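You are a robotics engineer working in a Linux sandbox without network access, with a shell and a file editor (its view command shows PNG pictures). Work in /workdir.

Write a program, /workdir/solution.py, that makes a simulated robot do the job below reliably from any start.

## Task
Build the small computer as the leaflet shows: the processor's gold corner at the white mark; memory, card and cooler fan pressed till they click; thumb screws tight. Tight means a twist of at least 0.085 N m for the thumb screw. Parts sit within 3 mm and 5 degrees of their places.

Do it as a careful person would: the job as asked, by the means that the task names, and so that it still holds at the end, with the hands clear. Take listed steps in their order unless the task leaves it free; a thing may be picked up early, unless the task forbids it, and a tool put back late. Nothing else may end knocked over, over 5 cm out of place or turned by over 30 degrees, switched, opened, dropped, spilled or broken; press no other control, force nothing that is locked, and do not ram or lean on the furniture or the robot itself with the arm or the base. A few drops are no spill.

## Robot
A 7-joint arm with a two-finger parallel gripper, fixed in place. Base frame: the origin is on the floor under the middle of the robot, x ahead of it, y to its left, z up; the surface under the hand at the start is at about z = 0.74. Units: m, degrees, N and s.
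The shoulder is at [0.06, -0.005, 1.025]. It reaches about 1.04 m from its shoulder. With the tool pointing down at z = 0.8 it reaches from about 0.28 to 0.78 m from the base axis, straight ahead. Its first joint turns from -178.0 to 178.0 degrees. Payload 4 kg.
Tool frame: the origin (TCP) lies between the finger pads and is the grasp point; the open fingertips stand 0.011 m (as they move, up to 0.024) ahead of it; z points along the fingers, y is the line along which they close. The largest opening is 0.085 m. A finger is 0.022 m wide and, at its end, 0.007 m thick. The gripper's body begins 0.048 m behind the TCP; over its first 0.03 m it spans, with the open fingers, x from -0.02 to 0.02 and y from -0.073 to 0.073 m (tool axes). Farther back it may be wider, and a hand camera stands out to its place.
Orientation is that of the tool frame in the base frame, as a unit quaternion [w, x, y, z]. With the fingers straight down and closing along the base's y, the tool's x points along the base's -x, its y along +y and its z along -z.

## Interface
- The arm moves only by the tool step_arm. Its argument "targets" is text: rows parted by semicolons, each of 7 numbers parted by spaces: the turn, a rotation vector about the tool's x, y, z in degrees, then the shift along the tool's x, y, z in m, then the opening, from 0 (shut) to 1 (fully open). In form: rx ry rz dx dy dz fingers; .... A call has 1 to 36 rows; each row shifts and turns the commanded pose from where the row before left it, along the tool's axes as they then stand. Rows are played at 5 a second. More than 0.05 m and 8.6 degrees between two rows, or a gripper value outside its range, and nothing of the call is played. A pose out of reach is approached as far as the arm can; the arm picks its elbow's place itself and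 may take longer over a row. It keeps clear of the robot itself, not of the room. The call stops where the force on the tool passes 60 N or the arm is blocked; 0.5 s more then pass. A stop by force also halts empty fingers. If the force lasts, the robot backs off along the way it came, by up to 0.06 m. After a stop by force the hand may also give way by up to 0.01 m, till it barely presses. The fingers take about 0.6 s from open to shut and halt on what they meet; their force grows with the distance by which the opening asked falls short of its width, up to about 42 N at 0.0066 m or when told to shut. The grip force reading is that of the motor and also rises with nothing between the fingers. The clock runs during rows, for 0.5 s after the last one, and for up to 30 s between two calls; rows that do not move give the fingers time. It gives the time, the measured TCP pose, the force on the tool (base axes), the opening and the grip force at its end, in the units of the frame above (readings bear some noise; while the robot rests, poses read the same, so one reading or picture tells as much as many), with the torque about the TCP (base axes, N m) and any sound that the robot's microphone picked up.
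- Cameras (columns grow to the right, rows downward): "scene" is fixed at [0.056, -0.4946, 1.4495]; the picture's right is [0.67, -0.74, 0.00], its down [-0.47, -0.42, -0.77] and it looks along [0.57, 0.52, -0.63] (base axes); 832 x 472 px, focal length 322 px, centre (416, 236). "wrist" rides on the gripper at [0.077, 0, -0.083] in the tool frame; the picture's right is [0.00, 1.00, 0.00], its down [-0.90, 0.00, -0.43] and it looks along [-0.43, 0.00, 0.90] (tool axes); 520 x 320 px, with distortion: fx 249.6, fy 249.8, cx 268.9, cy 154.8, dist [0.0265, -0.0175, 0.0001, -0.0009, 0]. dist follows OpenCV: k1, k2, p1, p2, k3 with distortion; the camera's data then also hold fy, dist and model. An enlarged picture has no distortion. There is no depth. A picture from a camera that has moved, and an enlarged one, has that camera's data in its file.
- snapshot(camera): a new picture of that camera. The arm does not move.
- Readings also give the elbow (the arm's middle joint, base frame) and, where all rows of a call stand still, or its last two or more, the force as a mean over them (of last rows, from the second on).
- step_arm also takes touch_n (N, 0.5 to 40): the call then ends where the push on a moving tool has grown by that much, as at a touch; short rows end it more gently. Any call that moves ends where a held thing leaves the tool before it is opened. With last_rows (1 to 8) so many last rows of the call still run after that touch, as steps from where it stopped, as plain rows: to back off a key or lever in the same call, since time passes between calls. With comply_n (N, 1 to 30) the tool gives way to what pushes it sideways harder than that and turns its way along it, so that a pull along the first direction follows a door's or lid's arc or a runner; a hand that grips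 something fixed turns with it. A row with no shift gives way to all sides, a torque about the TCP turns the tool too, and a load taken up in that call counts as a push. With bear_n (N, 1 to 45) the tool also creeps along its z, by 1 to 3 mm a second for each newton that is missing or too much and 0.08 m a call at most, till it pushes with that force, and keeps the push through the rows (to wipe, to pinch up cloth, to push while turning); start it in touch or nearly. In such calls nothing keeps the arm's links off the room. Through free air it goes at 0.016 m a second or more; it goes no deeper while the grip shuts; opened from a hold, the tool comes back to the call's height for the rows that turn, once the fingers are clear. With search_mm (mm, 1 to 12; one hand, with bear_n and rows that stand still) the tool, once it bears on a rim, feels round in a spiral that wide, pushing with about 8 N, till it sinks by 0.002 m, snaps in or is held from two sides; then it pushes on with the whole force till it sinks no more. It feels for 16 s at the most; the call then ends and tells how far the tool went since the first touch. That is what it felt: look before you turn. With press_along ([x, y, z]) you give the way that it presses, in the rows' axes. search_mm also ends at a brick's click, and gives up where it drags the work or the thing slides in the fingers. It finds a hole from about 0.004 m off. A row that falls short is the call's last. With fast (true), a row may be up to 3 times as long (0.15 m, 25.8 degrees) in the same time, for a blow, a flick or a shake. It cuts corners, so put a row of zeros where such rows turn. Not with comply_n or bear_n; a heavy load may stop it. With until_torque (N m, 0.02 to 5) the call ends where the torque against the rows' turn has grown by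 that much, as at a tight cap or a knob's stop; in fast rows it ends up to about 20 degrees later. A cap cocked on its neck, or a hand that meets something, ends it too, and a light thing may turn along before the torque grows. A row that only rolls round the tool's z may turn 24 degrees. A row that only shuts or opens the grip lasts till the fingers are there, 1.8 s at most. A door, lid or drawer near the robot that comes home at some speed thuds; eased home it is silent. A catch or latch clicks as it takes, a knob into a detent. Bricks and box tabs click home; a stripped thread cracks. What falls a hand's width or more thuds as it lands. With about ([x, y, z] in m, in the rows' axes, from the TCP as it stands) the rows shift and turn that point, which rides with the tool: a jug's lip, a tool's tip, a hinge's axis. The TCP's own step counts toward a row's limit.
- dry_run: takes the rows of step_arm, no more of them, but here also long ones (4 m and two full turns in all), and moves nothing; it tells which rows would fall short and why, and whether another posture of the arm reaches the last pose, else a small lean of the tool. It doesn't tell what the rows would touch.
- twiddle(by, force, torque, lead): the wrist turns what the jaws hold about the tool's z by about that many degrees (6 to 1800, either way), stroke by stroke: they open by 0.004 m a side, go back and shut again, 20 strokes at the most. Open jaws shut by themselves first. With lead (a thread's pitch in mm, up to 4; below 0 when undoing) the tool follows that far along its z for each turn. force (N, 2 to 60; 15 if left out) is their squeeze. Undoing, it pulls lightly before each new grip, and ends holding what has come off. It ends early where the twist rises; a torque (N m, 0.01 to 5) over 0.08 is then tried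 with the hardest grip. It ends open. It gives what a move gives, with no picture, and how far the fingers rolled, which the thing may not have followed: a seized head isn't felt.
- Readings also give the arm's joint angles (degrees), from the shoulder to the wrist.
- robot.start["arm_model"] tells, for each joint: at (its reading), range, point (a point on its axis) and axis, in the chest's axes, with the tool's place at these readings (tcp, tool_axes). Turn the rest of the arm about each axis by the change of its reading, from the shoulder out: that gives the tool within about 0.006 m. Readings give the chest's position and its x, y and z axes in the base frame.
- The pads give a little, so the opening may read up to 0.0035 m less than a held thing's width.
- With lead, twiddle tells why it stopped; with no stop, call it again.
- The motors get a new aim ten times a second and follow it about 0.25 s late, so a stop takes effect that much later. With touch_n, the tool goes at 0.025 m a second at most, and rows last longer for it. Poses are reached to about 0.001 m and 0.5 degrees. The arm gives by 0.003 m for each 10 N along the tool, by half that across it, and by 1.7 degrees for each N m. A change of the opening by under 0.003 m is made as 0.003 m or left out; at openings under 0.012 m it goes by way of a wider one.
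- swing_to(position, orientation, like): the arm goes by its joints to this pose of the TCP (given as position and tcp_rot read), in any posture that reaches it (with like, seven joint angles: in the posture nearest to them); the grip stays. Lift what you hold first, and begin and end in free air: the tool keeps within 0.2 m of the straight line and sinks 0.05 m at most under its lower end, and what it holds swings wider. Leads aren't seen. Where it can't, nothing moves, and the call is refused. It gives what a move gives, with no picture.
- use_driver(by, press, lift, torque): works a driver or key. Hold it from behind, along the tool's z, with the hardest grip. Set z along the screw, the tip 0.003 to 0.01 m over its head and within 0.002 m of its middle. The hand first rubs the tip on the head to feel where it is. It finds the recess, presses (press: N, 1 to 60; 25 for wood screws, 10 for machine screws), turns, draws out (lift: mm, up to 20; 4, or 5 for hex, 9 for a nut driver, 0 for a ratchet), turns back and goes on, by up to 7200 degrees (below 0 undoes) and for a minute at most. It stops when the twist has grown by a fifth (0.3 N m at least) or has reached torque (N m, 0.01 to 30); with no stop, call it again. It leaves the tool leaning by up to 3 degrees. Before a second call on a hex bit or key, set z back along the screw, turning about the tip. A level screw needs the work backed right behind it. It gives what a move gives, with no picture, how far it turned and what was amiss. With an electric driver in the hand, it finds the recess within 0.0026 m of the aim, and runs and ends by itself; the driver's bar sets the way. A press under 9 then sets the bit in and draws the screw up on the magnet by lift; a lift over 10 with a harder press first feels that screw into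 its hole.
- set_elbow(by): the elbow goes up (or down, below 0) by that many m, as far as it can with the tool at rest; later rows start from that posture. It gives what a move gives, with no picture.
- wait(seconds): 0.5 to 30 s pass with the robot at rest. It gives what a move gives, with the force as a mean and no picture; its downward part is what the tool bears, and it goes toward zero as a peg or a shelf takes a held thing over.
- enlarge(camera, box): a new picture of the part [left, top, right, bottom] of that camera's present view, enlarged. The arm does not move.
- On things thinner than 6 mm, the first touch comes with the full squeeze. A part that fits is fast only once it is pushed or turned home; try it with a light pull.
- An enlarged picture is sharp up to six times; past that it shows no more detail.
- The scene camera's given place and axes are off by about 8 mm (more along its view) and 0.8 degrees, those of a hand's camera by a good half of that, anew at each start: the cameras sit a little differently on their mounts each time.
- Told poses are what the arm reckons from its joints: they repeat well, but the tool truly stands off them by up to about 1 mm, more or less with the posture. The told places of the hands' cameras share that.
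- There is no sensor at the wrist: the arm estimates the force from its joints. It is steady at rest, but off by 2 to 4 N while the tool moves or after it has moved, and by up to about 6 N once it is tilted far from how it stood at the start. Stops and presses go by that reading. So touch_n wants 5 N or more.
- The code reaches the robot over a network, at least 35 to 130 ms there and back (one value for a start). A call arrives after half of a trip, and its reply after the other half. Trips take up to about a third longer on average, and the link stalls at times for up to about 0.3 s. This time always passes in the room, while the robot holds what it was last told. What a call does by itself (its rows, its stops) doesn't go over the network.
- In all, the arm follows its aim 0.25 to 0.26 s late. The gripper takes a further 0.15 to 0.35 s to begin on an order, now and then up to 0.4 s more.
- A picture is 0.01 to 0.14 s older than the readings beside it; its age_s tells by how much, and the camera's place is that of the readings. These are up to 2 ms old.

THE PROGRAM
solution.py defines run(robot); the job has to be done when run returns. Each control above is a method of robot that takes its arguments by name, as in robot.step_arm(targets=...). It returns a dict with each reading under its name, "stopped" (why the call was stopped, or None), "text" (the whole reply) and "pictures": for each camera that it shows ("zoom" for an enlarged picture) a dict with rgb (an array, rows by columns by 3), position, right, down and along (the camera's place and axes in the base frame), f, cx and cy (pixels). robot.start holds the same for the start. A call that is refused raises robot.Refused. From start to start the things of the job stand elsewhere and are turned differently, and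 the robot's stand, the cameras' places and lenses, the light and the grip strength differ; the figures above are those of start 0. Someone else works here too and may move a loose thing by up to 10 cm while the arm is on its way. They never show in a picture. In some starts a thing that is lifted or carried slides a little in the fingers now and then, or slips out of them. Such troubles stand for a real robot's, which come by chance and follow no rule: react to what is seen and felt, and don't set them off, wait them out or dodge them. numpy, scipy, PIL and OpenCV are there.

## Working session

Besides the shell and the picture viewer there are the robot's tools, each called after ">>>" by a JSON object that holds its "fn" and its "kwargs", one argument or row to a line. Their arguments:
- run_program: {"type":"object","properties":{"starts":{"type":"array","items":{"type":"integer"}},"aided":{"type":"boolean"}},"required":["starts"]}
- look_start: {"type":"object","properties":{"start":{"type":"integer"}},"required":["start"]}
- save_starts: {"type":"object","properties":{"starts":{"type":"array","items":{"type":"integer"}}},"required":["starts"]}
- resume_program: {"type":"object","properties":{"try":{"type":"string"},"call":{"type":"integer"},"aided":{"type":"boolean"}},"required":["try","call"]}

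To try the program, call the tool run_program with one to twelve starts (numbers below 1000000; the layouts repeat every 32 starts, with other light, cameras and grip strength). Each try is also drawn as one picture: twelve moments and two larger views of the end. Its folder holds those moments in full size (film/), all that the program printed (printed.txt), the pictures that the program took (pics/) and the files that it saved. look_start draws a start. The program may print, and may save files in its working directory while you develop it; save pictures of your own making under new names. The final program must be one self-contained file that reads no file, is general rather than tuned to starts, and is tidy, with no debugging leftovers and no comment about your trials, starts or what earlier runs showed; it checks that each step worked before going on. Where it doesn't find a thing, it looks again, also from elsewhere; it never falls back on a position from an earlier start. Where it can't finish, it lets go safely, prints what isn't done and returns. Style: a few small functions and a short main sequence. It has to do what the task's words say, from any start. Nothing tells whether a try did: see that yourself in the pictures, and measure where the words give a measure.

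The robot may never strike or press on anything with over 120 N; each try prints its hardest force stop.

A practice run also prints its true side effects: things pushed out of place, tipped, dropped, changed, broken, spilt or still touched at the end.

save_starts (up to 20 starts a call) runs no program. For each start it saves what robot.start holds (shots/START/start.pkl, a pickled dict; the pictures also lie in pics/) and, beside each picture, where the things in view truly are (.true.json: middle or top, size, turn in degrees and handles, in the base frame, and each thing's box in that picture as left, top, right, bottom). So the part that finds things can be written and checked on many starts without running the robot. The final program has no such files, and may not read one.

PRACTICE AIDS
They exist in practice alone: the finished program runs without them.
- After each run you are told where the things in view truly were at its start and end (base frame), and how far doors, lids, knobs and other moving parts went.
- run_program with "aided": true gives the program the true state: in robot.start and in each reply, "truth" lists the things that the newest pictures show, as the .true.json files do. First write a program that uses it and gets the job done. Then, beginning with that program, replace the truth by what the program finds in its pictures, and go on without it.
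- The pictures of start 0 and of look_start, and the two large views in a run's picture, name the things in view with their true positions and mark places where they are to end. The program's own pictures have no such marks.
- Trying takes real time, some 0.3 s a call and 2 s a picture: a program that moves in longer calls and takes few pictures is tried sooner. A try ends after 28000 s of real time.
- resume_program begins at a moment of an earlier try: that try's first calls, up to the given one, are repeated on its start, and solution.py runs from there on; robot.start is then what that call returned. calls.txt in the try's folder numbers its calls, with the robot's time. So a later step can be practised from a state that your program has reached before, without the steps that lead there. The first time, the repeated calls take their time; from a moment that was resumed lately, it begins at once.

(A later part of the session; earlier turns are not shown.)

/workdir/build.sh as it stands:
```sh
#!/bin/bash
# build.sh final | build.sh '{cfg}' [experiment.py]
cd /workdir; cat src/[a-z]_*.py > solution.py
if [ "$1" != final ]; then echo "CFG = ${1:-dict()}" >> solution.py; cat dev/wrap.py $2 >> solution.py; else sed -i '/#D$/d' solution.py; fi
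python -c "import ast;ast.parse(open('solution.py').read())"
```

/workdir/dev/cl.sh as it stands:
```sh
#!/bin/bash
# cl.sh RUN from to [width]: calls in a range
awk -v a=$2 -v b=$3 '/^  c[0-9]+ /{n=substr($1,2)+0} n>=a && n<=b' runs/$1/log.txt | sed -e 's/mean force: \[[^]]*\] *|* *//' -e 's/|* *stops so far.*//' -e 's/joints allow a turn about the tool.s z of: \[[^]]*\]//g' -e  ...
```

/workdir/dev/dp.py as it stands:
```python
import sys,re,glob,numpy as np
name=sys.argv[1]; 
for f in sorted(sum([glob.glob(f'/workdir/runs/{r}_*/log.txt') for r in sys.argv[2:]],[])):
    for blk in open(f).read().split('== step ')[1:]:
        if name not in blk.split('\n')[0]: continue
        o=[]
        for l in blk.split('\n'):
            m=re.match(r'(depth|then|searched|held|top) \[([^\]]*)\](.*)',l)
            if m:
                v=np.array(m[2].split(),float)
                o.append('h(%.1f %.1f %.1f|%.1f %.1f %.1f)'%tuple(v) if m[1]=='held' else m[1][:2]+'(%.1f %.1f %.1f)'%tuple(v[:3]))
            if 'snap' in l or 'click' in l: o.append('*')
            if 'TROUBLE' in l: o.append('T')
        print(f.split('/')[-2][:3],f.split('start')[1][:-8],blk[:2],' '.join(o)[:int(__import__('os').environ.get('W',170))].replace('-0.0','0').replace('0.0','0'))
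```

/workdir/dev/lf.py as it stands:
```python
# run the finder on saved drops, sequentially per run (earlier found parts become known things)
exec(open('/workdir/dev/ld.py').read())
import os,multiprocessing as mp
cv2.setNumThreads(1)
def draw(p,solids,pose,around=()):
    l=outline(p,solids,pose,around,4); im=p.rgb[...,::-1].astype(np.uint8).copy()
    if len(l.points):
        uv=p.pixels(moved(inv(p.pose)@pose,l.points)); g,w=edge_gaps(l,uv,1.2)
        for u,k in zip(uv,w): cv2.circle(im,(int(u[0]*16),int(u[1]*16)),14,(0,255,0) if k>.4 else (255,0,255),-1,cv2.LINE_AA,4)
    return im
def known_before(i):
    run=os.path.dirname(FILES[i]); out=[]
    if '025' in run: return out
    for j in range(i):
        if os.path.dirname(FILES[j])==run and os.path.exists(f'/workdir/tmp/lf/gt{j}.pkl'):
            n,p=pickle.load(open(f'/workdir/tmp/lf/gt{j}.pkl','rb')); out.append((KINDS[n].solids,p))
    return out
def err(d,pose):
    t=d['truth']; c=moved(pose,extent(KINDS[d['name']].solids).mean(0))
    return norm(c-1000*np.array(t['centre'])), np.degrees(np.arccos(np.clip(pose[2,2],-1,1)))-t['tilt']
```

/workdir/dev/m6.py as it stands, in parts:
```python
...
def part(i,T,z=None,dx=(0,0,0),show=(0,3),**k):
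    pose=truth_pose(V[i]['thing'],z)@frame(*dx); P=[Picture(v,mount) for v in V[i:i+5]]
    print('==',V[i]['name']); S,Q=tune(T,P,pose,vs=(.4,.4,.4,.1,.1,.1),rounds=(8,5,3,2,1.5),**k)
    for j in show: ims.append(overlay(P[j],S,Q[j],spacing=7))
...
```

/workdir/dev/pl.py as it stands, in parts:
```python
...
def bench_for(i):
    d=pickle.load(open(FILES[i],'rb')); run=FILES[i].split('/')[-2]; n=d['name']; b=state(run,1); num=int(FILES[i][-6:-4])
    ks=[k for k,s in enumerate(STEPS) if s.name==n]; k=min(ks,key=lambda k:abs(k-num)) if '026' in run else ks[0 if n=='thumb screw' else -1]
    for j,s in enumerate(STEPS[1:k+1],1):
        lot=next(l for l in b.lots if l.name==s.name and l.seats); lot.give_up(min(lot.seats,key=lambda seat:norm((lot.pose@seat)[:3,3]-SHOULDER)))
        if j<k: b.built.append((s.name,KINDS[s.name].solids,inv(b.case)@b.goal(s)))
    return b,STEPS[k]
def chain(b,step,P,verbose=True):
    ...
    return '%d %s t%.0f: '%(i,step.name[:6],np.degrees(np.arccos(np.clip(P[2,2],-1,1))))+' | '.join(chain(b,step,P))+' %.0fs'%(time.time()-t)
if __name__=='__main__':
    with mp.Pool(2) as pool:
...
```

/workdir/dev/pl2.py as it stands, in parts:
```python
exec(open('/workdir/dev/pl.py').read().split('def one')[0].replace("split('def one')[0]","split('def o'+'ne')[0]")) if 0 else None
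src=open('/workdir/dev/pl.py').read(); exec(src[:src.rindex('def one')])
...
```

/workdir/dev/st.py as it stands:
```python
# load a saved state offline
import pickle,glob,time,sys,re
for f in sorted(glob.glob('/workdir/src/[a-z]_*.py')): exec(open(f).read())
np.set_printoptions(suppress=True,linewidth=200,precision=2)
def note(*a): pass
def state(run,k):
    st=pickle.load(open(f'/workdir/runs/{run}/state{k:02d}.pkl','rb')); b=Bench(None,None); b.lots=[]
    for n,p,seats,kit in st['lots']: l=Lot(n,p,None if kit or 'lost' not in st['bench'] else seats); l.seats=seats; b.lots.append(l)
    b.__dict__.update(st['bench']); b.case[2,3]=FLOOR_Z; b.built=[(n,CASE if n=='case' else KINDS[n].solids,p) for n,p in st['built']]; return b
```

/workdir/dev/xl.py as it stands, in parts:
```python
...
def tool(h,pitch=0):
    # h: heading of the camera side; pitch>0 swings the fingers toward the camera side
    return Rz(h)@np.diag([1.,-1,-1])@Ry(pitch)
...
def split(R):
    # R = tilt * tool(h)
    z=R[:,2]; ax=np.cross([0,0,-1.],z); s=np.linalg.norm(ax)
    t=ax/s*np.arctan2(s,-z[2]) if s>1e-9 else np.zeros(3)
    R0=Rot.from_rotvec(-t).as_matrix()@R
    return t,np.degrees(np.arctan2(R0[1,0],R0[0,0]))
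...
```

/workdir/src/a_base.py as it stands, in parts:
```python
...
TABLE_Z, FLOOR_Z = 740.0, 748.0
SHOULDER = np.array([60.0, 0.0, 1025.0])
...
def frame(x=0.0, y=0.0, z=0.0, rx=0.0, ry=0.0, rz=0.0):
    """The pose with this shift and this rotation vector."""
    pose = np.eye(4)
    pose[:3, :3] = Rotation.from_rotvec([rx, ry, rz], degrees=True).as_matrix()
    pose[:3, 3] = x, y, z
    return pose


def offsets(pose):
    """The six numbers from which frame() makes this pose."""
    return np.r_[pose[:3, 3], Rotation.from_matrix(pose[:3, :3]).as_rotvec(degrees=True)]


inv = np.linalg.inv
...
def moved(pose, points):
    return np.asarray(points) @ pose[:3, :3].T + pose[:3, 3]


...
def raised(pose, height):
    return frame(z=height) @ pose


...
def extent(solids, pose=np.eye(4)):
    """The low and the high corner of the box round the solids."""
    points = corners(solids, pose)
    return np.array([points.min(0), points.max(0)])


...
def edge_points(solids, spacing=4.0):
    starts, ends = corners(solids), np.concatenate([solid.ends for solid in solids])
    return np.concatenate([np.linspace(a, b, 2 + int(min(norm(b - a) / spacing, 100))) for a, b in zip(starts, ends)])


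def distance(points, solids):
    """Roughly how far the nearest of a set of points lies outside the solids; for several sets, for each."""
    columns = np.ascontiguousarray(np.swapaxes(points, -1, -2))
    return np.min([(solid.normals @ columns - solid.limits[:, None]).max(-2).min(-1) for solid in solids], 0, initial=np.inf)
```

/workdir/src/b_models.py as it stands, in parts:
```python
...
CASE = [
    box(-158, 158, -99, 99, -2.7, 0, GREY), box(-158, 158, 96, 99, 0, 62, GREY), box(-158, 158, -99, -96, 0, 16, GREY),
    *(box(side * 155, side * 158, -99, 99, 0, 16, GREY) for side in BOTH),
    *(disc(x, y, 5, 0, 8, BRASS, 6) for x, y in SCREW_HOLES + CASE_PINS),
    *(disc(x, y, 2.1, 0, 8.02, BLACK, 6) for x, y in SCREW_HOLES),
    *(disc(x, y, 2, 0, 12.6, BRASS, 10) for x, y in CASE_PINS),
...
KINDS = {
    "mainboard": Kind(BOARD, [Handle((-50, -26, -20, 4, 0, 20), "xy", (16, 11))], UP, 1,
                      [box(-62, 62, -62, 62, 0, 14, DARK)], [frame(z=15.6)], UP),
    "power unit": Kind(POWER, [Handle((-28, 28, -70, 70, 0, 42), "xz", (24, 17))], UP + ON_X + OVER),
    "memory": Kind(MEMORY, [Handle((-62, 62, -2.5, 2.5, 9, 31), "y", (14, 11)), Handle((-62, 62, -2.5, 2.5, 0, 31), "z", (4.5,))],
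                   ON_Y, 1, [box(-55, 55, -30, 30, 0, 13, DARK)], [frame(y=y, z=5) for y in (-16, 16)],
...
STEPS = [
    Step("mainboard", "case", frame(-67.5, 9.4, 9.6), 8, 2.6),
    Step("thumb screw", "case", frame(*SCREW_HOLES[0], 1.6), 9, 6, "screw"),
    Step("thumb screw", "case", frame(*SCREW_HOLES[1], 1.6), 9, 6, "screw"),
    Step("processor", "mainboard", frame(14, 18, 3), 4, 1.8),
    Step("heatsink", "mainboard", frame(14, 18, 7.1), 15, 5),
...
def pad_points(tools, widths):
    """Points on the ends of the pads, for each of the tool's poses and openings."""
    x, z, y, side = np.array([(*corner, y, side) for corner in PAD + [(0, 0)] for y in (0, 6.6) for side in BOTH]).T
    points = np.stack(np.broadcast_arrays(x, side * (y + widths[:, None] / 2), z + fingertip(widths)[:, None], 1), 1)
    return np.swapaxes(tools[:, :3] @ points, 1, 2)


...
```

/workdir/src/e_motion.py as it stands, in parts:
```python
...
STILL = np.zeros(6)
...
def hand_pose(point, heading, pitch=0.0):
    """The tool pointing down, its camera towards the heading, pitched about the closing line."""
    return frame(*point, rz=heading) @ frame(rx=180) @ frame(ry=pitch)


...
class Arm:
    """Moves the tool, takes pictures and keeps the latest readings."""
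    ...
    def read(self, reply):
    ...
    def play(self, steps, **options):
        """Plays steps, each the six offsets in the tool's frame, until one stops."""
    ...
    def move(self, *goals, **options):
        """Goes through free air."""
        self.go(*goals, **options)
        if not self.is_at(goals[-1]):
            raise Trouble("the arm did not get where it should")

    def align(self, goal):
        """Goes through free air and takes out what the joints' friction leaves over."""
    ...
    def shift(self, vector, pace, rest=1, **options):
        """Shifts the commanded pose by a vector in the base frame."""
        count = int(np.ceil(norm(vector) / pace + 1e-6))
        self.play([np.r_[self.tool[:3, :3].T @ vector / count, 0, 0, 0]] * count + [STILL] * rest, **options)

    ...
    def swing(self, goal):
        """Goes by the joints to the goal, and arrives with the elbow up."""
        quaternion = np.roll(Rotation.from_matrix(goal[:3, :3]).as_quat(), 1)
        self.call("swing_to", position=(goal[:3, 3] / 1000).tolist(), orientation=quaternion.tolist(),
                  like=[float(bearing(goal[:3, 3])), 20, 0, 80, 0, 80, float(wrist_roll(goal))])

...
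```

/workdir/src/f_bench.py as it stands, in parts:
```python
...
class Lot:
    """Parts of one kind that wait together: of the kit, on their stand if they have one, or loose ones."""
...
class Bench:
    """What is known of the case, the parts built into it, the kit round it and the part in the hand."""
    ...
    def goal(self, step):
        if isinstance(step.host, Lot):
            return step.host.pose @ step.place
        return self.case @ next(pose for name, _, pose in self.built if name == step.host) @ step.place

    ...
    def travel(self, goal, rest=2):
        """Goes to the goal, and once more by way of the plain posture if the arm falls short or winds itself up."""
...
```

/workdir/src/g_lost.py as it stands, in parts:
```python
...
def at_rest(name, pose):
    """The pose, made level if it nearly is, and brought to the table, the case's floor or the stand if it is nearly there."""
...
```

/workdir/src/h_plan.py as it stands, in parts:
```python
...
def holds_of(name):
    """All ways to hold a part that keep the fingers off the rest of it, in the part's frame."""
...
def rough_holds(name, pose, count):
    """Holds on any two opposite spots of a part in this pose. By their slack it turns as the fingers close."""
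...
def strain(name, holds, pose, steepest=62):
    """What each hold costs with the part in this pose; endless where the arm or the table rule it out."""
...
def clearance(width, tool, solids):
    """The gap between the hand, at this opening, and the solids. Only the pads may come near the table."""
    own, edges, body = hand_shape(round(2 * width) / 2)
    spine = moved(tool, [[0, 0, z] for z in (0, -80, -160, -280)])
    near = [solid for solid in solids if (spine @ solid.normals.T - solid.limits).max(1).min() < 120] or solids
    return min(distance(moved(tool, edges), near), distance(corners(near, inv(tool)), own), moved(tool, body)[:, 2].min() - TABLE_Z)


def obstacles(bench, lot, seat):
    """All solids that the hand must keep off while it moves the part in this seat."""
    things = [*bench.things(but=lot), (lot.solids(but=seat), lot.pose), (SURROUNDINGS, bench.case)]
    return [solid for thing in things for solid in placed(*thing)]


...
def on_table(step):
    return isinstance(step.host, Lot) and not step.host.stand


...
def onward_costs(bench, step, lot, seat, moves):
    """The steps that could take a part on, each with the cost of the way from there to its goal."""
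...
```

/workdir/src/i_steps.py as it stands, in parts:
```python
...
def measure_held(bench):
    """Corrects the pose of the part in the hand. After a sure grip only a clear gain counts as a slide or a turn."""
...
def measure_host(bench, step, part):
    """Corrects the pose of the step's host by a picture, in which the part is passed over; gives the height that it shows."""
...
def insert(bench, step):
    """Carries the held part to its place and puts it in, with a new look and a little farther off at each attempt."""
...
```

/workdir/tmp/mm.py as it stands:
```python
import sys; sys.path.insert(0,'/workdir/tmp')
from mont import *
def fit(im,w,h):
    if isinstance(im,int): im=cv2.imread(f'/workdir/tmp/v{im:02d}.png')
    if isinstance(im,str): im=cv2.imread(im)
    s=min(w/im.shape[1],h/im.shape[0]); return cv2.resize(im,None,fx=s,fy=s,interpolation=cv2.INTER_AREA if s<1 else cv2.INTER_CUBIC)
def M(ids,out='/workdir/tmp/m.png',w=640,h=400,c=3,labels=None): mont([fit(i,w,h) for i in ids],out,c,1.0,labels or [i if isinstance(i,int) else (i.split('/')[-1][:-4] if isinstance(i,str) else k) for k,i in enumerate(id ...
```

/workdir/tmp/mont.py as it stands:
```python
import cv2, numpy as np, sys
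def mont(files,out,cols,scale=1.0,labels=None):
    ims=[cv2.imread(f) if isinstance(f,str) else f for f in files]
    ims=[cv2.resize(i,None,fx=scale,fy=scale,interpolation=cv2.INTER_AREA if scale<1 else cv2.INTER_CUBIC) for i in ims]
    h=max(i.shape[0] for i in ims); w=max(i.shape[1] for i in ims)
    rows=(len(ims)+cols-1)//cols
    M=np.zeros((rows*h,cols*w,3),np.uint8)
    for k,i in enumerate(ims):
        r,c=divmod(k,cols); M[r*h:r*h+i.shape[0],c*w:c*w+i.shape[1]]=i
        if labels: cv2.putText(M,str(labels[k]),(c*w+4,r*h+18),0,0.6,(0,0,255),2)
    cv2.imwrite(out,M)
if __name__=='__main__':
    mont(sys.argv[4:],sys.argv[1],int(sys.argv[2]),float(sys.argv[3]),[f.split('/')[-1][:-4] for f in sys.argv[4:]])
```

```bash
cd /workdir && grep -n "def state" -A8 dev/*.py | cut -c1-260 | head -14; grep -n "exec(" dev/gm.py dev/ld.py dev/st.py | cut -c1-200 | head; python - <<'E'
exec(open('/workdir/tmp/mm.py').read())
import cv2,numpy as np
ims=[cv2.imread(f'/workdir/runs/028_start7/found{k:02d}.jpg') for k in (2,22,30)]
cv2.imwrite('/workdir/tmp/m.png',np.vstack(ims))
E
```

```text
dev/st.py:6:def state(run,k):
dev/st.py-7-    st=pickle.load(open(f'/workdir/runs/{run}/state{k:02d}.pkl','rb')); b=Bench(None,None); b.lots=[]
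dev/st.py-8-    for n,p,seats,kit in st['lots']: l=Lot(n,p,None if kit or 'lost' not in st['bench'] else seats); l.seats=seats; b.lots.append(l)
dev/st.py-9-    b.__dict__.update(st['bench']); b.case[2,3]=FLOOR_Z; b.built=[(n,CASE if n=='case' else KINDS[n].solids,p) for n,p in st['built']]; return b
dev/gm.py:1:exec(open('/workdir/dev/lf.py').read()); exec(open('/workdir/tmp/mm.py').read().replace('def fit(','def fit_(').replace('[fit(i','[fit_(i'))
dev/ld.py:1:exec(open('/workdir/dev/st.py').read())
dev/st.py:3:for f in sorted(glob.glob('/workdir/src/[a-z]_*.py')): exec(open(f).read())
```

View /workdir/tmp/m.png

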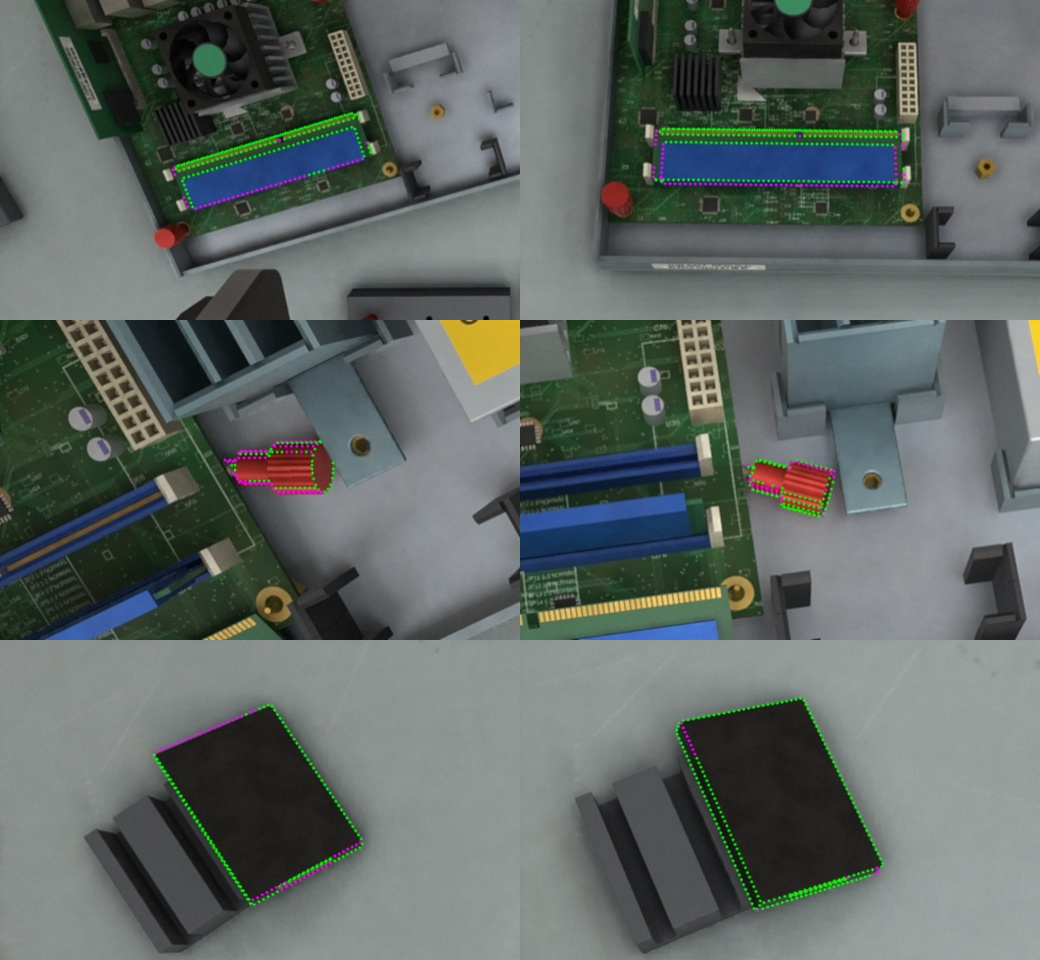

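```bash
cd /workdir && cat > dev/pf.py <<'E'
# planner on a found part of a run: pf.py RUN:N ...
src=open('/workdir/dev/pl.py').read(); exec(src[:src.rindex('def one')])
def found(run,n):
    st=pickle.load(open(f'/workdir/runs/{run}/find{n:02d}.pkl','rb')); b=Bench(None,None); b.lots=[]
    for nm,p,seats,kit in st['lots']: l=Lot(nm,p,None if kit else seats); l.seats=seats; b.lots.append(l)
    b.__dict__.update(st['bench']); b.built=[(nm,CASE if nm=='case' else KINDS[nm].solids,p) for nm,p in st['built']]
    d=pickle.load(open(f'/workdir/runs/{run}/lost{n:02d}.pkl','rb')); return b,STEPS[st['k']],at_rest(d['name'],d['pose'])
def why(b,step,P):
    name=step.name; g=frame(*P[:2,3],TABLE_Z); lot=Lot(name,g,[inv(g)@P]); b.lots.insert(0,lot); seat=lot.seats[0]; solids=obstacles(b,lot,seat)
    targets,onward,strains=onward_costs(b,step,lot,seat,0)
    spots=[(t._replace(place=raised(t.place,10)),c) for t,c in zip(targets,onward) if on_table(t)]
    for kind,H in (('plain',holds_of(name)),('rough',rough_holds(name,P,60000))):
        c=strains+onward[:,None] if kind=='plain' else np.array([strain(name,H,b.goal(t))+c for t,c in spots])
        s=strain(name,H,P); ok=np.flatnonzero(np.isfinite(s+c.min(0))); ok=ok[np.argsort((s+c.min(0)+H.costs)[ok])]
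        near=[x for x in solids if distance(moved(P,edge_points(KINDS[name].solids)),[x])<20]
        d=np.broadcast_to(distance(pad_points(P@H.tools[ok],H.widths[ok]+3),near),ok.shape); ok2=ok[d>0.3]
        cl=np.array([min(clearance(w,P@H.tools[k],solids) for w in (H.widths[k],max(H.widths[k]+3,13))) for k in ok2[:1500]])
        print(' ',kind,len(H.costs),'reach',np.isfinite(s).sum(),'onward',len(ok),'tips',len(ok2),'clear',(cl>0.3).sum(),'best',np.round(cl.max(initial=-99),1),'first',np.argmax(cl>0.3) if len(cl) else None)
    b.lots.pop(0)
def load(a):
    if ':' in a: return found(a.split(':')[0],int(a.split(':')[1]))
    b,step=bench_for(int(a)); return b,step,at_rest(step.name,GT(int(a)))
def one(a):
    b,step,P=load(a); t=time.time()
    if os.environ.get('WHY'): print(a,step.name,moved(inv(b.case)@P,extent(KINDS[step.name].solids).mean(0)).round()); why(b,step,P); return ''
    return '%s %s: '%(a,step.name[:6])+' | '.join(chain(b,step,P))+' %.0fs'%(time.time()-t)
if __name__=='__main__':
    with mp.Pool(1 if os.environ.get('WHY') else 2) as pool:
        for r in pool.imap(one,sys.argv[1:]): r and print(r,flush=True)
E
WHY=1 OMP_NUM_THREADS=1 python dev/pf.py 028_start7:2 028_start7:22 028_start7:30 7 16 21 57 62 2>&1 | cut -c1-200 | tail -30
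```

```text
028_start7:2 memory [-62. -41.  19.]
  plain 2448 reach 360 onward 360 tips 346 clear 0 best -0.8 first 0
  rough 42285 reach 40537 onward 30493 tips 20732 clear 0 best -0.4 first 0
028_start7:22 thumb screw [ 26. -35.   7.]
  plain 4080 reach 504 onward 94 tips 14 clear 0 best -6.9 first 0
  rough 49932 reach 22446 onward 874 tips 65 clear 0 best -3.6 first 0
028_start7:30 drive [383. 133.   9.]
  plain 4488 reach 0 onward 0 tips 0 clear 0 best -99.0 first None
  rough 12769 reach 67 onward 0 tips 0 clear 0 best -99.0 first None
7 thumb screw [-76. -40.  17.]
  plain 4080 reach 544 onward 80 tips 0 clear 0 best -99.0 first None
  rough 50004 reach 29591 onward 2096 tips 0 clear 0 best -99.0 first None
16 thumb screw [  41. -107.   -1.]
  plain 4080 reach 212 onward 16 tips 0 clear 0 best -99.0 first None
  rough 49880 reach 6130 onward 128 tips 2 clear 0 best -1.5 first 0
21 thumb screw [ 45. -35.   7.]
  plain 4080 reach 648 onward 6 tips 0 clear 0 best -99.0 first None
  rough 49785 reach 20651 onward 322 tips 4 clear 0 best -2.9 first 0
57 thumb screw [ 36. -41.   7.]
  plain 4080 reach 678 onward 80 tips 24 clear 0 best -6.3 first 0
  rough 49886 reach 24284 onward 283 tips 3 clear 0 best -11.4 first 0
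62 thumb screw [ 44. -36.   7.]
  plain 4080 reach 660 onward 4 tips 0 clear 0 best -99.0 first None
  rough 50085 reach 20246 onward 487 tips 6 clear 0 best 0.2 first 0
```

```bash
cd /workdir && dev/cl.sh 028_start0 243 262 130 | grep -v "go<move<align" | head -16; echo; dev/cl.sh 028_start10 149 168 130 | grep -v "go<move<align" | head -16; echo; python dev/dp.py processor 025 028 | cut -c1-250;  W=600 python dev/dp.py processor 028 | grep "^028 12"
```

```text
 c243 776s go<travel<inspect 17 [ 403.1 391.8 1045.3] F [2.3 -1.2 -0.2] w 85.1 g 0.0 
 fit#90 inspect d [-0.05 -0.42 0 0. 0 -0.58] m 0.85
 colour_errors [1.]
 plan heatsink hold [ 0. 0 25.39] [0 0. -1.] lean 0 0 [50. 11. 0. 62.] cost 5
 c245 780s go<travel<approach 15 [416.5 492.1 844. ] F [-1.0 -1.5 2.1] w 82.0 g 0.0 
 fit#91 approach d [ 0.22 0.61 -0.41 0 0 -0.06] m 0.86
 c247 782s go<move<approach 4 [416.4 492.6 799.8] F [0.6 -1.4 1.2] w 61.9 g 0.0 
 c248 784s go<take 10 t8 [416.5 493.2 768.7] F [0.1 -0.1 1.3] w 61.9 g 0.0 
felt [ 0.14 0.11 0.77 -0.23 -0.28 -0.06]
 c256 795s grip<take 3 [416.4 493.2 764.4] F [0.8 -1.0 2.4] w 0.0 g 34.2 
TROUBLE Trouble('the fingers did not close on it') call 256
 c257 796s grip<let_go 3 [416.4 493.2 764.4] F [0.7 -1.2 1.9] w 12.9 g 0.1 
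 c258 798s shift<let_go 7 [416.8 493.2 790.5] F [-1.1 -0.1 0.9] w 12.9 g 0.0 
 c259 800s shift<let_go 5 [416.1 493.8 820.5] F [0.3 1.0 0.0] w 12.9 g 0.2 
 c260 803s go<travel<inspect 14 [ 402.8 391.3 1044.2] F [1.6 -0.1 -2.1] w 85.1 g 0.0 
 fit#92 inspect d [-6.66 2.09 0. 0. 0 3.82] m 0.06

 c149 590s go<travel<approach 25 [188.6 494.5 845. ] F [-1.1 -0.6 0.1] w 62.7 g 0.0 
 fit#69 approach d [-0.53 0.08 -0.26 0 0. 0.01] m 0.75
 c151 591s go<move<approach 3 [190.2 494.7 813.5] F [-3.0 0.1 0.4] w 34.1 g 0.0 
 c152 594s go<take 10 t8 [189.2 495.3 783.2] F [1.6 -0.7 0.6] w 34.1 g 0.0 
 c155 599s shift<take 12 t5 [189.5 495.9 778.1] F [2.1 -1.6 4.0] w 34.1 g 0.4 
felt [-0.11 0.32 -0.61 0.02 0.11 0.2 ]
 c163 609s grip<take 3 [188.9 496.9 781.9] F [0.4 0.8 1.3] w 29.3 g 0.2 STOP stopped in row 3: the held thing left the tool; the c
TROUBLE Slipped('it slipped out of the fingers') call 163
 c164 610s grip<let_go 3 [188.9 496.8 781.9] F [0.4 0.8 0.6] w 34.1 g 0.0 
 c165 612s shift<let_go 7 [189.3 497. 806.8] F [1.6 -0.4 0.0] w 34.1 g 0.1 
 c166 614s shift<let_go 5 [188.7 497.1 837.2] F [2.0 0.5 1.1] w 34.1 g 0.0 
 c167 619s go<travel<inspect 23 [ 211.4 466.5 1045.2] F [-0.8 1.2 1.1] w 85.1 g 0.1 
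 fit#70 inspect d [-0.39 -0.17 0. 0 0 -0.07] m 0.52
 fit#71 inspect d [-0.28 0.27 0. 0. 0. -0.05] m 0.44
 fit#72 inspect d [ 0.36 0.17 0. 0. 0. -0.03] m 0.5
 fit#73 inspect d [ 0.27 -0.28 0. 0 0 -0.05] m 0.44

025 10 3  h(-1.0 0.1 0|0.1 0 -0.3) de(0.3 0.1 0.6) th(0.3 0.1 0.6)
025 11 3  h(-1.7 0 0|-0.1 0 -0.1) de(0.5 0.4 0.4) th(0.5 0.4 0.4)
025 12 3  T
025 13 3  h(-0.4 0.1 0|-0.2 0 0.2) de(0.6 0.3 0.5) th(0.6 0.3 0.5)
025 3 3  h(0.1 0.1 0|0.1 0 -0.1) de(0.1 0.5 0.5) th(0.1 0.5 0.5)
025 4 3  h(-0.6 0.1 0|0.1 0 -0.1) de(0.5 0.2 1.3) th(0.5 0.2 1.3)
025 6 3  h(-1.6 0.1 0|-0.4 0 0.2) de(-0.8 0.3 0.8) th(-0.8 0.3 0.8)
025 7 3  h(-1.0 0.1 0|-0.1 0 -0.2) de(0.3 0.9 0.3) th(0.3 0.9 0.3)
028 0 3  h(-0.6 0 0|0 0 0.2) de(0.2 0.5 0.6)
028 1 3  h(-0.6 0.1 0|0.2 0 -0.1) de(0.3 0.6 0.6)
028 10 3  T h(-0.4 0 0|0 0 0.4) de(0.3 -0.1 0.7)
028 12 3  T h(2.5 -0.4 3.7|-1.1 -2.1 0.8) de(-0.3 0.8 5.1) se(-1.4 1.1 4.3) h(-1.8 0.5 -2.4|1.1 2.2 -0.4) de(0 0.7 1.9) se(0.2 0.6 1.9) h(0 0 0|-0.2 0 -0.1) de(0.1 -0
028 2 3  h(-0.8 0.1 0|-0.1 0 0) de(0.2 0.3 1.1)
028 4 3  h(-0.8 0.1 0|0 0 -0.2) de(0.5 0 1.2)
028 7 3  h(-1.0 0.1 0|-0.2 0 0.2) de(0.7 0.6 0.5)
028 9 3  h(-0.7 0 0|0.1 0 0.4) de(0.1 0.3 0.9)
028 12 3  T h(2.5 -0.4 3.7|-1.1 -2.1 0.8) de(-0.3 0.8 5.1) se(-1.4 1.1 4.3) h(-1.8 0.5 -2.4|1.1 2.2 -0.4) de(0 0.7 1.9) se(0.2 0.6 1.9) h(0 0 0|-0.2 0 -0.1) de(0.1 0 1.9) se(-0.3 0.9 2.3) h(0 0 0|-0.3 0 0) de(0.3 0.1 1.9) se(0.2 0.3 2.1) h(0 0 0|-0.1 0 0.1) de(-0.3 0.3 2.3) se(-0.5 0.2 2.0) h(-0.2 0 -0.3|0.7 -0.1 -0.4) de(-0.5 0.2 1.8)
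```

```bash
cd /workdir && W=2000 python dev/dp.py "" 025 028 | python -c "
import sys,re
for l in sys.stdin:
    for m in re.finditer(r'h\(([^ ]+) ([^ ]+) ([^|]+)\|([^)]*)\) (de\([^)]*\)|T)',l):
        if m[3]!='0' or m[5]=='T': print(l[:9],'loose' if 'T' in l[:m.start()] else '     ',m[0])
" | head -50; grep -h -A1 -e "shift<take.*touch_n" runs/02[58]*/log.txt | grep felt | awk '{printf "%s ",$0}' | sed 's/felt//g;s/\[ */[/g' | tr ']' '\n' | awk '{printf "%s ",$3}' | cut -c1-400
```

```text
025 10 10       h(-0.1 -0.1 -0.1) h(-0.3 0 0|0.2 0 -0.3) de(0 0.3 0.4)
025 11 7        h(-0.4 0 -1.9|-0.1 0 0) de(-0.1 0.3 9.4)
025 11 10       h(0 0 -1.0|0 3.3 -0.1) de(0 0 -0.2)
025 12 1        h(-0.4 -0.1 -2.0|-1.5 0 -0.4) de(0 0.8 3.7)
025 12 7        h(0.3 0 -2.6|0.2 0 0) de(-0.1 0.4 9.1)
025 12 10       h(-0.4 0 -1.3|0.1 4.8 0.1) de(0.1 0.1 0.2)
025 13 12       h(0.5 0.3 0) h(0 -0.1 0|-0.7 0 0) de(-0.2 0.1 -0.2)
025 3 6         h(-0.1 1.6 6.7) de(-0.1 1.8 6.7) th(-0.1 0.3 6.8) h(-0.3 -0.2 0|0.9 0 0.3) de(-0.3 0.4 6.4)
025 3 6         h(0.3 -1.2 6.7) h(-0.3 -0.3 0|0.6 0 0.5) de(0.4 0.4 6.6)
025 3 6         h(0.4 -0.9 6.7) h(-0.3 -0.3 0|0.5 0 0.4) de(-0.2 0.1 6.5)
025 3 6         h(-0.3 -0.8 6.5) h(-0.4 -0.2 0|0.9 0 0.3) de(-0.7 1.7 6.3)
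025 3 6         h(0.2 0.7 6.4) h(-0.5 -0.3 0|0.7 0 0.4) de(-0.1 -0.7 6.6)
025 3 6         h(0.3 -0.6 6.5) h(-0.5 -0.3 0|0.8 0 0.5) de(-0.9 0.6 10.4)
025 3 6         h(-2.1 -0.4 2.6) T h(0.1 -0.3 0|0.6 0 0.1) de(0.2 1.2 1.0)
025 3 8         h(0.1 0 -4.4|0.1 0 0) de(0.7 0.9 8.7)
025 3 10        h(0.1 0 -1.0|-0.1 1.9 0) de(0 0.6 -0.2)
025 4 6         h(0.2 -0.1 -3.6|0.2 0 0.3) de(-0.4 0.1 6.2)
025 4 6         h(0.8 1.3 5.8) h(-0.7 -0.1 -5.8|-0.1 0 0.3) de(-0.1 0.4 3.4)
025 6 10        h(-0.8 0.1 0.1|0.1 -10.2 -0.3) de(-0.2 0.2 0.2)
025 6 10        h(-0.2 0.2 0.2) h(-0.7 -0.1 0|-0.1 0 0) de(0.1 -0.3 -0.3)
025 7 6         h(0.4 2.7 5.7) de(0.5 2.4 5.7) th(0.8 -0.6 5.9) h(-0.1 0 0|0.3 0 0.1) de(0.2 0.8 5.6)
025 7 6         h(0.2 -1.1 5.8) h(-0.2 0 0|0.2 0 0.2) de(0.5 0.1 5.7)
025 7 6         h(0.4 -0.7 5.5) h(-0.1 0 0|0.4 0 0.1) de(-1.0 0.9 5.5)
025 7 6         h(-0.3 -1.1 5.8) h(-0.1 -0.2 0|0.4 0 0.2) de(-0.1 2.2 5.4)
025 7 6         h(-0.2 -1.6 5.7) h(-0.2 -0.1 0|0.2 0 0.3) de(-0.2 -0.1 5.4)
025 7 6         h(-0.6 -1.0 5.5) h(-0.2 -0.2 0|0.5 0 0.2) de(0.1 -0.1 2.2)
025 7 6         h(0.1 -0.1 2.2) T h(0.3 0.1 0|-0.2 0 -0.1) de(0 0.7 1.2)
028 10 5        h(-0.6 0.1 -0.2|0 1.7 0.2) de(0.1 -0.2 1.9)
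028 12 3  loose h(2.5 -0.4 3.7|-1.1 -2.1 0.8) de(-0.3 0.8 5.1)
028 12 3  loose h(-1.8 0.5 -2.4|1.1 2.2 -0.4) de(0 0.7 1.9)
028 12 3  loose h(-0.2 0 -0.3|0.7 -0.1 -0.4) de(-0.5 0.2 1.8)
028 12 6        h(0.1 -0.1 -2.8|0.1 0 0.3) de(0.2 1.9 1.7)
028 2 14        h(0.6 0.1 -3.6|-0.2 2.9 -0.1) de(-0.3 -0.2 -0.2)
028 7 0         h(0.3 0 0.4|0.1 1.9 -0.1) de(-0.2 0.5 0.5)
028 7 8         h(-0.6 -0.9 10.5) h(0.1 -0.1 0|0.4 0 -0.1) de(0.5 0 10.3)
028 7 8         h(-1.0 -0.3 10.2) h(0.1 -0.1 0|0.3 0 -0.1) de(0.1 0.2 10.1)
028 7 8         h(0.2 -0.1 9.9) h(0.1 -0.1 0|0.3 0 -0.1) de(0.9 0.5 10)
028 7 8         h(-1.0 -0.2 9.7) h(0.1 -0.1 0|0.3 0 -0.1) de(-0.5 1.3 9.9)
028 7 8         h(1.2 -0.1 9.5) h(0.1 0 0|0.2 0 -0.1) de(-0.8 -0.4 9.4)
028 7 8         h(0.2 -0.1 9.0) h(-1.9 0 0|0.2 0 -0.1) de(1.2 0.6 9.5)
028 7 8         h(1.8 -0.3 9.7) h(0.1 0.1 0|0.6 0 0) de(-0.5 0.2 6.9)
028 7 8   loose h(-1.4 0.9 9.7) h(-0.4 0 0|0.1 0 -0.1) de(0.4 0.5 9.7)
028 7 8   loose h(-0.7 -0.6 9.5) h(0.5 0 0|0 0 0.1) de(-0.6 0.8 9.5)
028 7 8   loose h(-1.5 -0.4 9.2) h(-1.4 0 0|0.1 0 -0.1) de(-0.1 -1.1 9.0)
028 7 8   loose h(0.2 1.0 9.3) h(3.9 -0.6 9.1|-0.6 -5.8 -0.3) de(0.6 0.6 17.9)
028 7 8   loose h(5.9 -0.8 7.5|-0.6 -9.7 -0.3) T
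028 7 8   loose h(0.8 -0.1 -1.1|-0.3 -0.1 0.2) de(-4.6 -0.2 0.3)
028 7 8   loose h(-0.1 0 -0.1|0 0.5 0.1) de(-4.2 -0.2 0.2)
028 7 8   loose h(0 0 0.1|-0.2 0.5 0) de(-4.4 -0.1 0)
028 7 8   loose h(-0.1 0 0.3|-0.1 0.8 0) de(0.1 -0.8 0.2)
0.71 0.86 0.59 0.69 0.84 0.53 0.53 0.68 0.44 0.89 0.93 1.25 1.16 0.6 1.08 -0.25 -0.52 2.27 0.99 -1.15  
```

```bash
cd /workdir
cat > dev/e9.py <<'E'
def run(robot):
    arm = Arm(robot); rng = np.random.default_rng(1); R = {}
    arm.move(raised(arm.tool, 1100 - arm.tool[2, 3])); h = 40
    home = hand_pose(SHOULDER + moved(frame(rz=h), [400, 0, 70]), h); arm.swing(home)
    def dither(goal, lift, side):
        arm.move(raised(goal, 2), goal, pace=12.0); n = 0
        for n in range(5):
            e = offsets(inv(arm.tool) @ goal)
            if (np.abs(e[[0, 1, 3, 4, 5]]) < 0.3).all(): break
            arm.play([0.8 * e + [0, side, -lift, 0, 0, 0], STILL] + [np.r_[0, -side / 3, lift / 3, 0, 0, 0]] * 3 + [STILL] * 2)
        return n
    def stairs(goal):
        arm.move(raised(goal, 12), pace=12.0)
        for z in (9, 6, 3, 0):
            e = offsets(inv(arm.tool) @ raised(goal, z)) * [.6, .6, 1, .6, .6, .6]; arm.play([e / 3] * 3 + [STILL] * 2)
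        return 4
    for k in range(14):
        b = h + rng.uniform(-8, 8); goal = hand_pose(SHOULDER + moved(frame(rz=b), [rng.uniform(440, 520), 0, -130]), b + rng.choice([0, 90]))
        for name, f in (('none', lambda g: arm.move(g, pace=12.0) or 0), ('align', lambda g: arm.align(g) or 0), ('dither', lambda g: dither(g, 3.6, 0)), ('dither2', lambda g: dither(g, 3.6, 2)), ('stairs', stairs)):
            arm.move(frame(*rng.uniform(-2, 2, 2), 17) @ goal, rest=4); n = f(goal); T = frame(rz=b)[:3, :3]
            e0 = (arm.tool - goal)[:3, 3] @ T; arm.shift([0, 0, -6], 1.2, rest=2); e1 = (arm.tool - goal)[:3, 3] @ T
            arm.play([STILL] * 8); e2 = (arm.tool - goal)[:3, 3] @ T
            R.setdefault(name, []).append([*e0[:2], *e1[:2], *e2[:2], n])
    for k, v in R.items(): v = np.array(v); print(k, 'mean', v.mean(0).round(2), 'rms', np.sqrt((v[:, :6] ** 2).mean(0)).round(2))
E
./build.sh 'dict()' dev/e9.py
```

```text
(no output)
```

>>> {"fn": "run_program", "kwargs": {
  "starts": [7,9],
  "aided": true
}}

```text
start 7: the program ran to its end; ended at 795 s after 444 calls; force stops 0; side effects: none; picture: runs/029_start7/film.png
truly, at the start (base frame, m): small mainboard middle [0.289, 0.627, 0.768], turned -41.0 degrees; new processor middle [0.267, 0.325, 0.756], turned -59.0 degrees; small heatsink middle [0.262, 0.451, 0.757], turned 126.0 degrees; slim power unit middle [0.73, -0.054, 0.761], turned 173.0 degrees; twin drive cage middle [0.684, 0.193, 0.763], turned 115.0 degrees; small hard drive middle [0.821, 0.258, 0.78], turned -53.0 degrees; small hard drive middle [0.842, 0.231, 0.78], turned -53.0 degrees; white case fan middle [0.555, 0.016, 0.77], turned -29.0 degrees; thumb screw middle [0.353, 0.279, 0.763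], turned -61.0 degrees; thumb screw middle [0.374, 0.243, 0.763], turned -61.0 degrees; thumb screw middle [0.394, 0.206, 0.763], turned -61.0 degrees; cooler fan middle [0.091, 0.518, 0.747], turned 79.0 degrees; blue memory module middle [0.59, 0.062, 0.76], turned -44.0 degrees; blue memory module middle [0.612, 0.085, 0.76], turned -44.0 degrees; network card middle [0.426, 0.15, 0.769], turned -43.0 degrees; card stand middle [0.425, 0.159, 0.746], turned 47.0 degrees
truly, at the end (base frame, m): small mainboard middle [0.289, 0.627, 0.768], turned -41.0 degrees; new processor middle [0.267, 0.325, 0.756], turned -59.0 degrees; small heatsink middle [0.262, 0.451, 0.757], turned 126.0 degrees; slim power unit middle [0.73, -0.054, 0.761], turned 173.0 degrees; small hard drive middle [0.821, 0.258, 0.78], turned -53.0 degrees; white case fan middle [0.555, 0.016, 0.77], turned -29.0 degrees; thumb screw middle [0.353, 0.279, 0.763], turned -61.0 degrees; thumb screw middle [0.374, 0.243, 0.763], turned -61.0 degrees; thumb screw middle [0.394, 0.206, 0.763], turned -61.0 degrees; cooler fan middle [0.091, 0.518, 0.747], turned 79.0 degrees; blue memory module middle [0.59, 0.062, 0.76], turned -44.0 degrees; blue memory module middle [0.612, 0.085, 0.76], turned -44.0 degrees; network card middle [0.426, 0.15, 0.769], turned -43.0 degrees; screw stand middle [0.374, 0.243, 0.748], turned -61.0 degrees; small computer case middle [0.504, 0.372, 0.775], turned -45.0 degrees; processor rest middle [0.267, 0.325, 0.747], turned -59.0 degrees
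none mean [-0.23 -0.01 -0.12 -0.01 -0.09 -0.    0.  ] rms [0.47 0.31 0.37 0.36 0.38 0.34]
align mean [-0.1  -0.09 -0.05 -0.02 -0.   -0.03  0.  ] rms [0.28 0.34 0.34 0.3  0.36 0.31]
dither mean [ 0.07 -0.03 -0.01  0.03  0.02  0.03  1.64] rms [0.19 0.23 0.38 0.33 0.39 0.31]
dither2 mean [-0.09 -0.1  -0.2   0.   -0.15  0.    2.  ] rms [0.22 0.23 0.4  0.29 0.39 0.3 ]
stairs mean [-0.05 -0.1  -0.04 -0.03  0.03 -0.03  4.  ] rms [0.29 0.32 0.28 0.23 0.29 0.24]

start 9: the program ran to its end; ended at 850 s after 459 calls; force stops 0; side effects: none; picture: runs/029_start9/film.png
truly, at the start (base frame, m): small mainboard middle [0.214, 0.666, 0.768], turned -43.0 degrees; new processor middle [0.209, 0.368, 0.756], turned -47.0 degrees; small heatsink middle [0.146, 0.527, 0.757], turned 49.0 degrees; slim power unit middle [0.693, 0.019, 0.761], turned -78.0 degrees; twin drive cage middle [0.67, 0.343, 0.763], turned -17.0 degrees; small hard drive middle [0.716, 0.215, 0.78], turned -43.0 degrees; small hard drive middle [0.741, 0.191, 0.78], turned -43.0 degrees; white case fan middle [0.798, 0.148, 0.77], turned -92.0 degrees; thumb screw middle [0.301, 0.365, 0.763], turned -57.0 degrees; thumb screw middle [0.323, 0.33, 0.763], turned -57.0 degrees; thumb screw middle [0.346, 0.295, 0.763], turned -57.0 degrees; cooler fan middle [0.046, 0.701, 0.747], turned -31.0 degrees; blue memory module middle [0.571, 0.198, 0.76], turned -8.0 degrees; blue memory module middle [0.576, 0.23, 0.76], turned -8.0 degrees; network card middle [0.409, 0.222, 0.769], turned -32.0 degrees; processor rest middle [0.209, 0.368, 0.747], turned -47.0 degrees
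truly, at the end (base frame, m): small mainboard middle [0.214, 0.666, 0.768], turned -43.0 degrees; new processor middle [0.209, 0.368, 0.756], turned -47.0 degrees; small heatsink middle [0.146, 0.527, 0.757], turned 49.0 degrees; slim power unit middle [0.693, 0.019, 0.761], turned -78.0 degrees; twin drive cage middle [0.67, 0.343, 0.763], turned -17.0 degrees; small hard drive middle [0.716, 0.215, 0.78], turned -43.0 degrees; small hard drive middle [0.741, 0.191, 0.78], turned -43.0 degrees; white case fan middle [0.798, 0.148, 0.77], turned -92.0 degrees; thumb screw middle [0.301, 0.365, 0.763], turned -57.0 degrees; thumb screw middle [0.323, 0.33, 0.763], turned -57.0 degrees; thumb screw middle [0.346, 0.295, 0.763], turned -57.0 degrees; cooler fan middle [0.046, 0.701, 0.747], turned -31.0 degrees; blue memory module middle [0.571, 0.198, 0.76], turned -8.0 degrees; blue memory module middle [0.576, 0.23, 0.76], turned -8.0 degrees; network card middle [0.409, 0.222, 0.769], turned -32.0 degrees; screw stand middle [0.323, 0.33, 0.748], turned -57.0 degrees
none mean [ 0.05 -0.01 -0.06 -0.09 -0.02 -0.09  0.  ] rms [0.37 0.3  0.27 0.36 0.24 0.35]
align mean [ 0.07  0.   -0.11 -0.02 -0.04 -0.02  0.  ] rms [0.14 0.27 0.29 0.34 0.27 0.33]
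dither mean [ 0.04 -0.   -0.02  0.02  0.01  0.02  2.79] rms [0.23 0.13 0.34 0.4  0.32 0.39]
dither2 mean [-0.02  0.13  0.04  0.18  0.08  0.18  2.5 ] rms [0.3  0.24 0.32 0.28 0.33 0.3 ]
stairs mean [ 0.03  0.01 -0.01  0.06  0.08  0.06  4.  ] rms [0.27 0.33 0.28 0.3  0.28 0.3 ]
```

```bash
cd /workdir && grep -h "search_mm" runs/028_start{0,4,9}/log.txt | sed -e 's/j3,7 \[[^]]*\]//' -e 's/M \[[^]]*\]//' -e 's/joints allow[^]]*\]//' -e 's/mean force[^]]*\]//' -e 's/  */ /g' | cut -c1-330 | head -5; grep "== step" runs/028_start4/log.txt | sed -n '2p;12p'; ls runs/028_start4/state*.pkl | head -2
```

```text
 c101 183s lower<insert<insert 4 {'bear_n': 10, 'search_mm': 3} [452.9 202.6 799.4] F [-6.6, -1.9, 7.2] w 14.0 g 41.5 | | the tool went since the first touch: [0.0001, 0.0001, -0.0009]
 c61 123s lower<insert<insert 4 {'bear_n': 10, 'search_mm': 3} [430.3 448.1 790.1] F [-4.6, 0.6, 0.5] w 24.1 g 46.1 | | the tool went since the first touch: [0.0003, -0.001, -0.0012]
 c480 1145s lower<insert<insert 4 {'bear_n': 10, 'search_mm': 3} [512.3 304.4 801. ] F [0.5, -0.8, -3.5] w 14.0 g 45.5 STOP stopped in row 4: it sank and bears again, or is held from two sides; the commanded pose is now the measured one | | the tool went since the first touch: [-0.0005, -0.0009, -0.0002] | stopped in row 4: it s
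 c575 1474s lower<insert<insert 4 {'bear_n': 10, 'search_mm': 3} [574.2 350.4 845.8] F [-0.8, -3.2, -1.7] w 9.7 g 45.6 STOP stopped in row 4: it sank and bears again, or is held from two sides; the commanded pose is now the measured one | | the tool went since the first touch: [0.0018, -0.001, -0.0431] | stopped in row 4: it san
 c559 1339s lower<insert<insert 4 {'bear_n': 10, 'search_mm': 3} [574.8 220.8 780.4] F [0.8, 1.2, 9.6] w 30.8 g 18.4 | out of reach, approached as far as the arm can: row 4 (row 4: joint 6 at its end (1 is at the shoulder); short by 0.0 m and 0.0 degrees) | | the tool went since the first touch: [0.0003, 0.0007, -0.0056]
== step 1 thumb screw after call 68 cpu 34
== step 11 thumb screw after call 451 cpu 109
runs/028_start4/state00.pkl
runs/028_start4/state01.pkl
```

```bash
cd /workdir
cat > dev/e10.py <<'E'
def insert(bench, step):
    arm = bench.arm
    bench.travel(raised(bench.goal(step) @ inv(bench.held), step.entry + 20), rest=4); measure_held(bench); measure_host(bench, step, arm.tool @ bench.held); goal = bench.goal(step)
    for off in ((0, 0), (2.2, 0), (0, 0), (0, 2.2), (0, 0), (-2.2, 0), (0, -1.6), (4, 4), (0, 0)):
        arm.move(frame(*off, step.entry + 3) @ goal @ inv(bench.held), pace=12.0)
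        arm.shift([0, 0, -14], 1.2, rest=2, touch_n=7); h = offsets(inv(goal) @ arm.tool @ bench.held)[:3]; y = arm.tool[:3, 1]; o = []
        for a in (2, 3):
            arm.shift(a * y, 1.5, rest=3); f, p = arm.force, arm.tool[:3, 3]
            arm.shift(-2 * a * y, 1.5, rest=3); o += [(arm.force - f) @ y, (p - arm.tool[:3, 3]) @ y]
            arm.shift(a * y, 1.5, rest=2)
        print(off, h.round(1), 'dF, dp', np.round(o, 1), 'h %.1f' % offsets(inv(goal) @ arm.tool @ bench.held)[2])
        arm.shift([0, 0, 12], 4.0)
    raise SystemError
E
./build.sh 'dict(resume="/workdir/runs/028_start4/state01.pkl")' dev/e10.py
```

```text
(no output)
```

>>> {"fn": "resume_program", "kwargs": {
  "try": "028_start4",
  "call": 68,
  "aided": true
}}

```text
start 4: the program ran to its end; ended at 296 s after 102 calls; force stops 0; side effects: mini screw is still touched; picture: runs/030_start4/film.png
truly, at the start (base frame, m): small mainboard middle [0.331, 0.62, 0.768], turned -27.0 degrees; new processor middle [0.298, 0.346, 0.756], turned -68.0 degrees; small heatsink middle [0.219, 0.46, 0.757], turned 14.0 degrees; slim power unit middle [0.713, 0.279, 0.761], turned -45.0 degrees; twin drive cage middle [0.78, 0.214, 0.763], turned -64.0 degrees; small hard drive middle [0.818, 0.109, 0.78], turned -77.0 degrees; small hard drive middle [0.826, 0.076, 0.78], turned -77.0 degrees; white case fan middle [0.724, 0.011, 0.77], turned 121.0 degrees; thumb screw middle [0.378, 0.293, 0.763], turned -48.0 degrees; thumb screw middle [0.406, 0.262, 0.763], turned -48.0 degrees; thumb screw middle [0.435, 0.231, 0.763], turned -48.0 degrees; cooler fan middle [0.155, 0.556, 0.747], turned -159.0 degrees; blue memory module middle [0.592, 0.045, 0.76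], turned -24.0 degrees; blue memory module middle [0.604, 0.074, 0.76], turned -24.0 degrees; network card middle [0.475, 0.127, 0.769], turned -70.0 degrees; screw stand middle [0.406, 0.262, 0.748], turned -48.0 degrees
truly, at the end (base frame, m): small mainboard middle [0.461, 0.425, 0.77], turned -45.0 degrees; new processor middle [0.298, 0.346, 0.756], turned -68.0 degrees; small heatsink middle [0.219, 0.46, 0.757], turned 14.0 degrees; slim power unit middle [0.713, 0.279, 0.761], turned -45.0 degrees; twin drive cage middle [0.78, 0.214, 0.763], turned -64.0 degrees; small hard drive middle [0.818, 0.109, 0.78], turned -77.0 degrees; small hard drive middle [0.826, 0.076, 0.78], turned -77.0 degrees; white case fan middle [0.724, 0.011, 0.77], turned 121.0 degrees; thumb screw middle [0.352, 0.427, 0.785], turned -34.0 degrees; thumb screw middle [0.406, 0.262, 0.763], turned -48.0 degrees; thumb screw middle [0.435, 0.231, 0.763], turned -48.0 degrees; cooler fan middle [0.155, 0.556, 0.747], turned -159.0 degrees; blue memory module middle [0.592, 0.045, 0.76], turned -24.0 degrees; blue memory module middle [0.604, 0.074, 0.76], turned -24.0 degrees; network card middle [0.475, 0.127, 0.769], turned -70.0 degrees; processor rest middle [0.298, 0.346, 0.747], turned -68.0 degrees
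(0, 0) [-0.7  0.5  5.3] dF, dp [5.2 0.1 7.5 0.1] h 5.3
(2.2, 0) [-1.8 -1.5  9.1] dF, dp [1.2 4.1 3.  5.7] h 9.1
(0, 0) [-0.6  0.9  5.3] dF, dp [5.1 0.1 7.  0.1] h 5.3
(0, 2.2) [ 1.6 -1.7  9.2] dF, dp [1.4 4.2 0.6 5. ] h 9.1
(0, 0) [-0.4  0.3  8.6] dF, dp [1.1 3.  1.4 5.4] h 9.1
(-2.2, 0) [1.9 1.8 8.9] dF, dp [2.6 4.  2.1 5.8] h 9.0
(0, -1.6) [-1.1  1.5  5.4] dF, dp [6.1 0.1 7.6 0.1] h 5.3
(4, 4) [ 0.  -6.3  9. ] dF, dp [1.7 3.7 1.5 5.5] h 9.0
(0, 0) [ 0.5 -0.1  8.9] dF, dp [2.2 4.3 1.5 5.7] h 9.2
EXC SystemError() step 2
```

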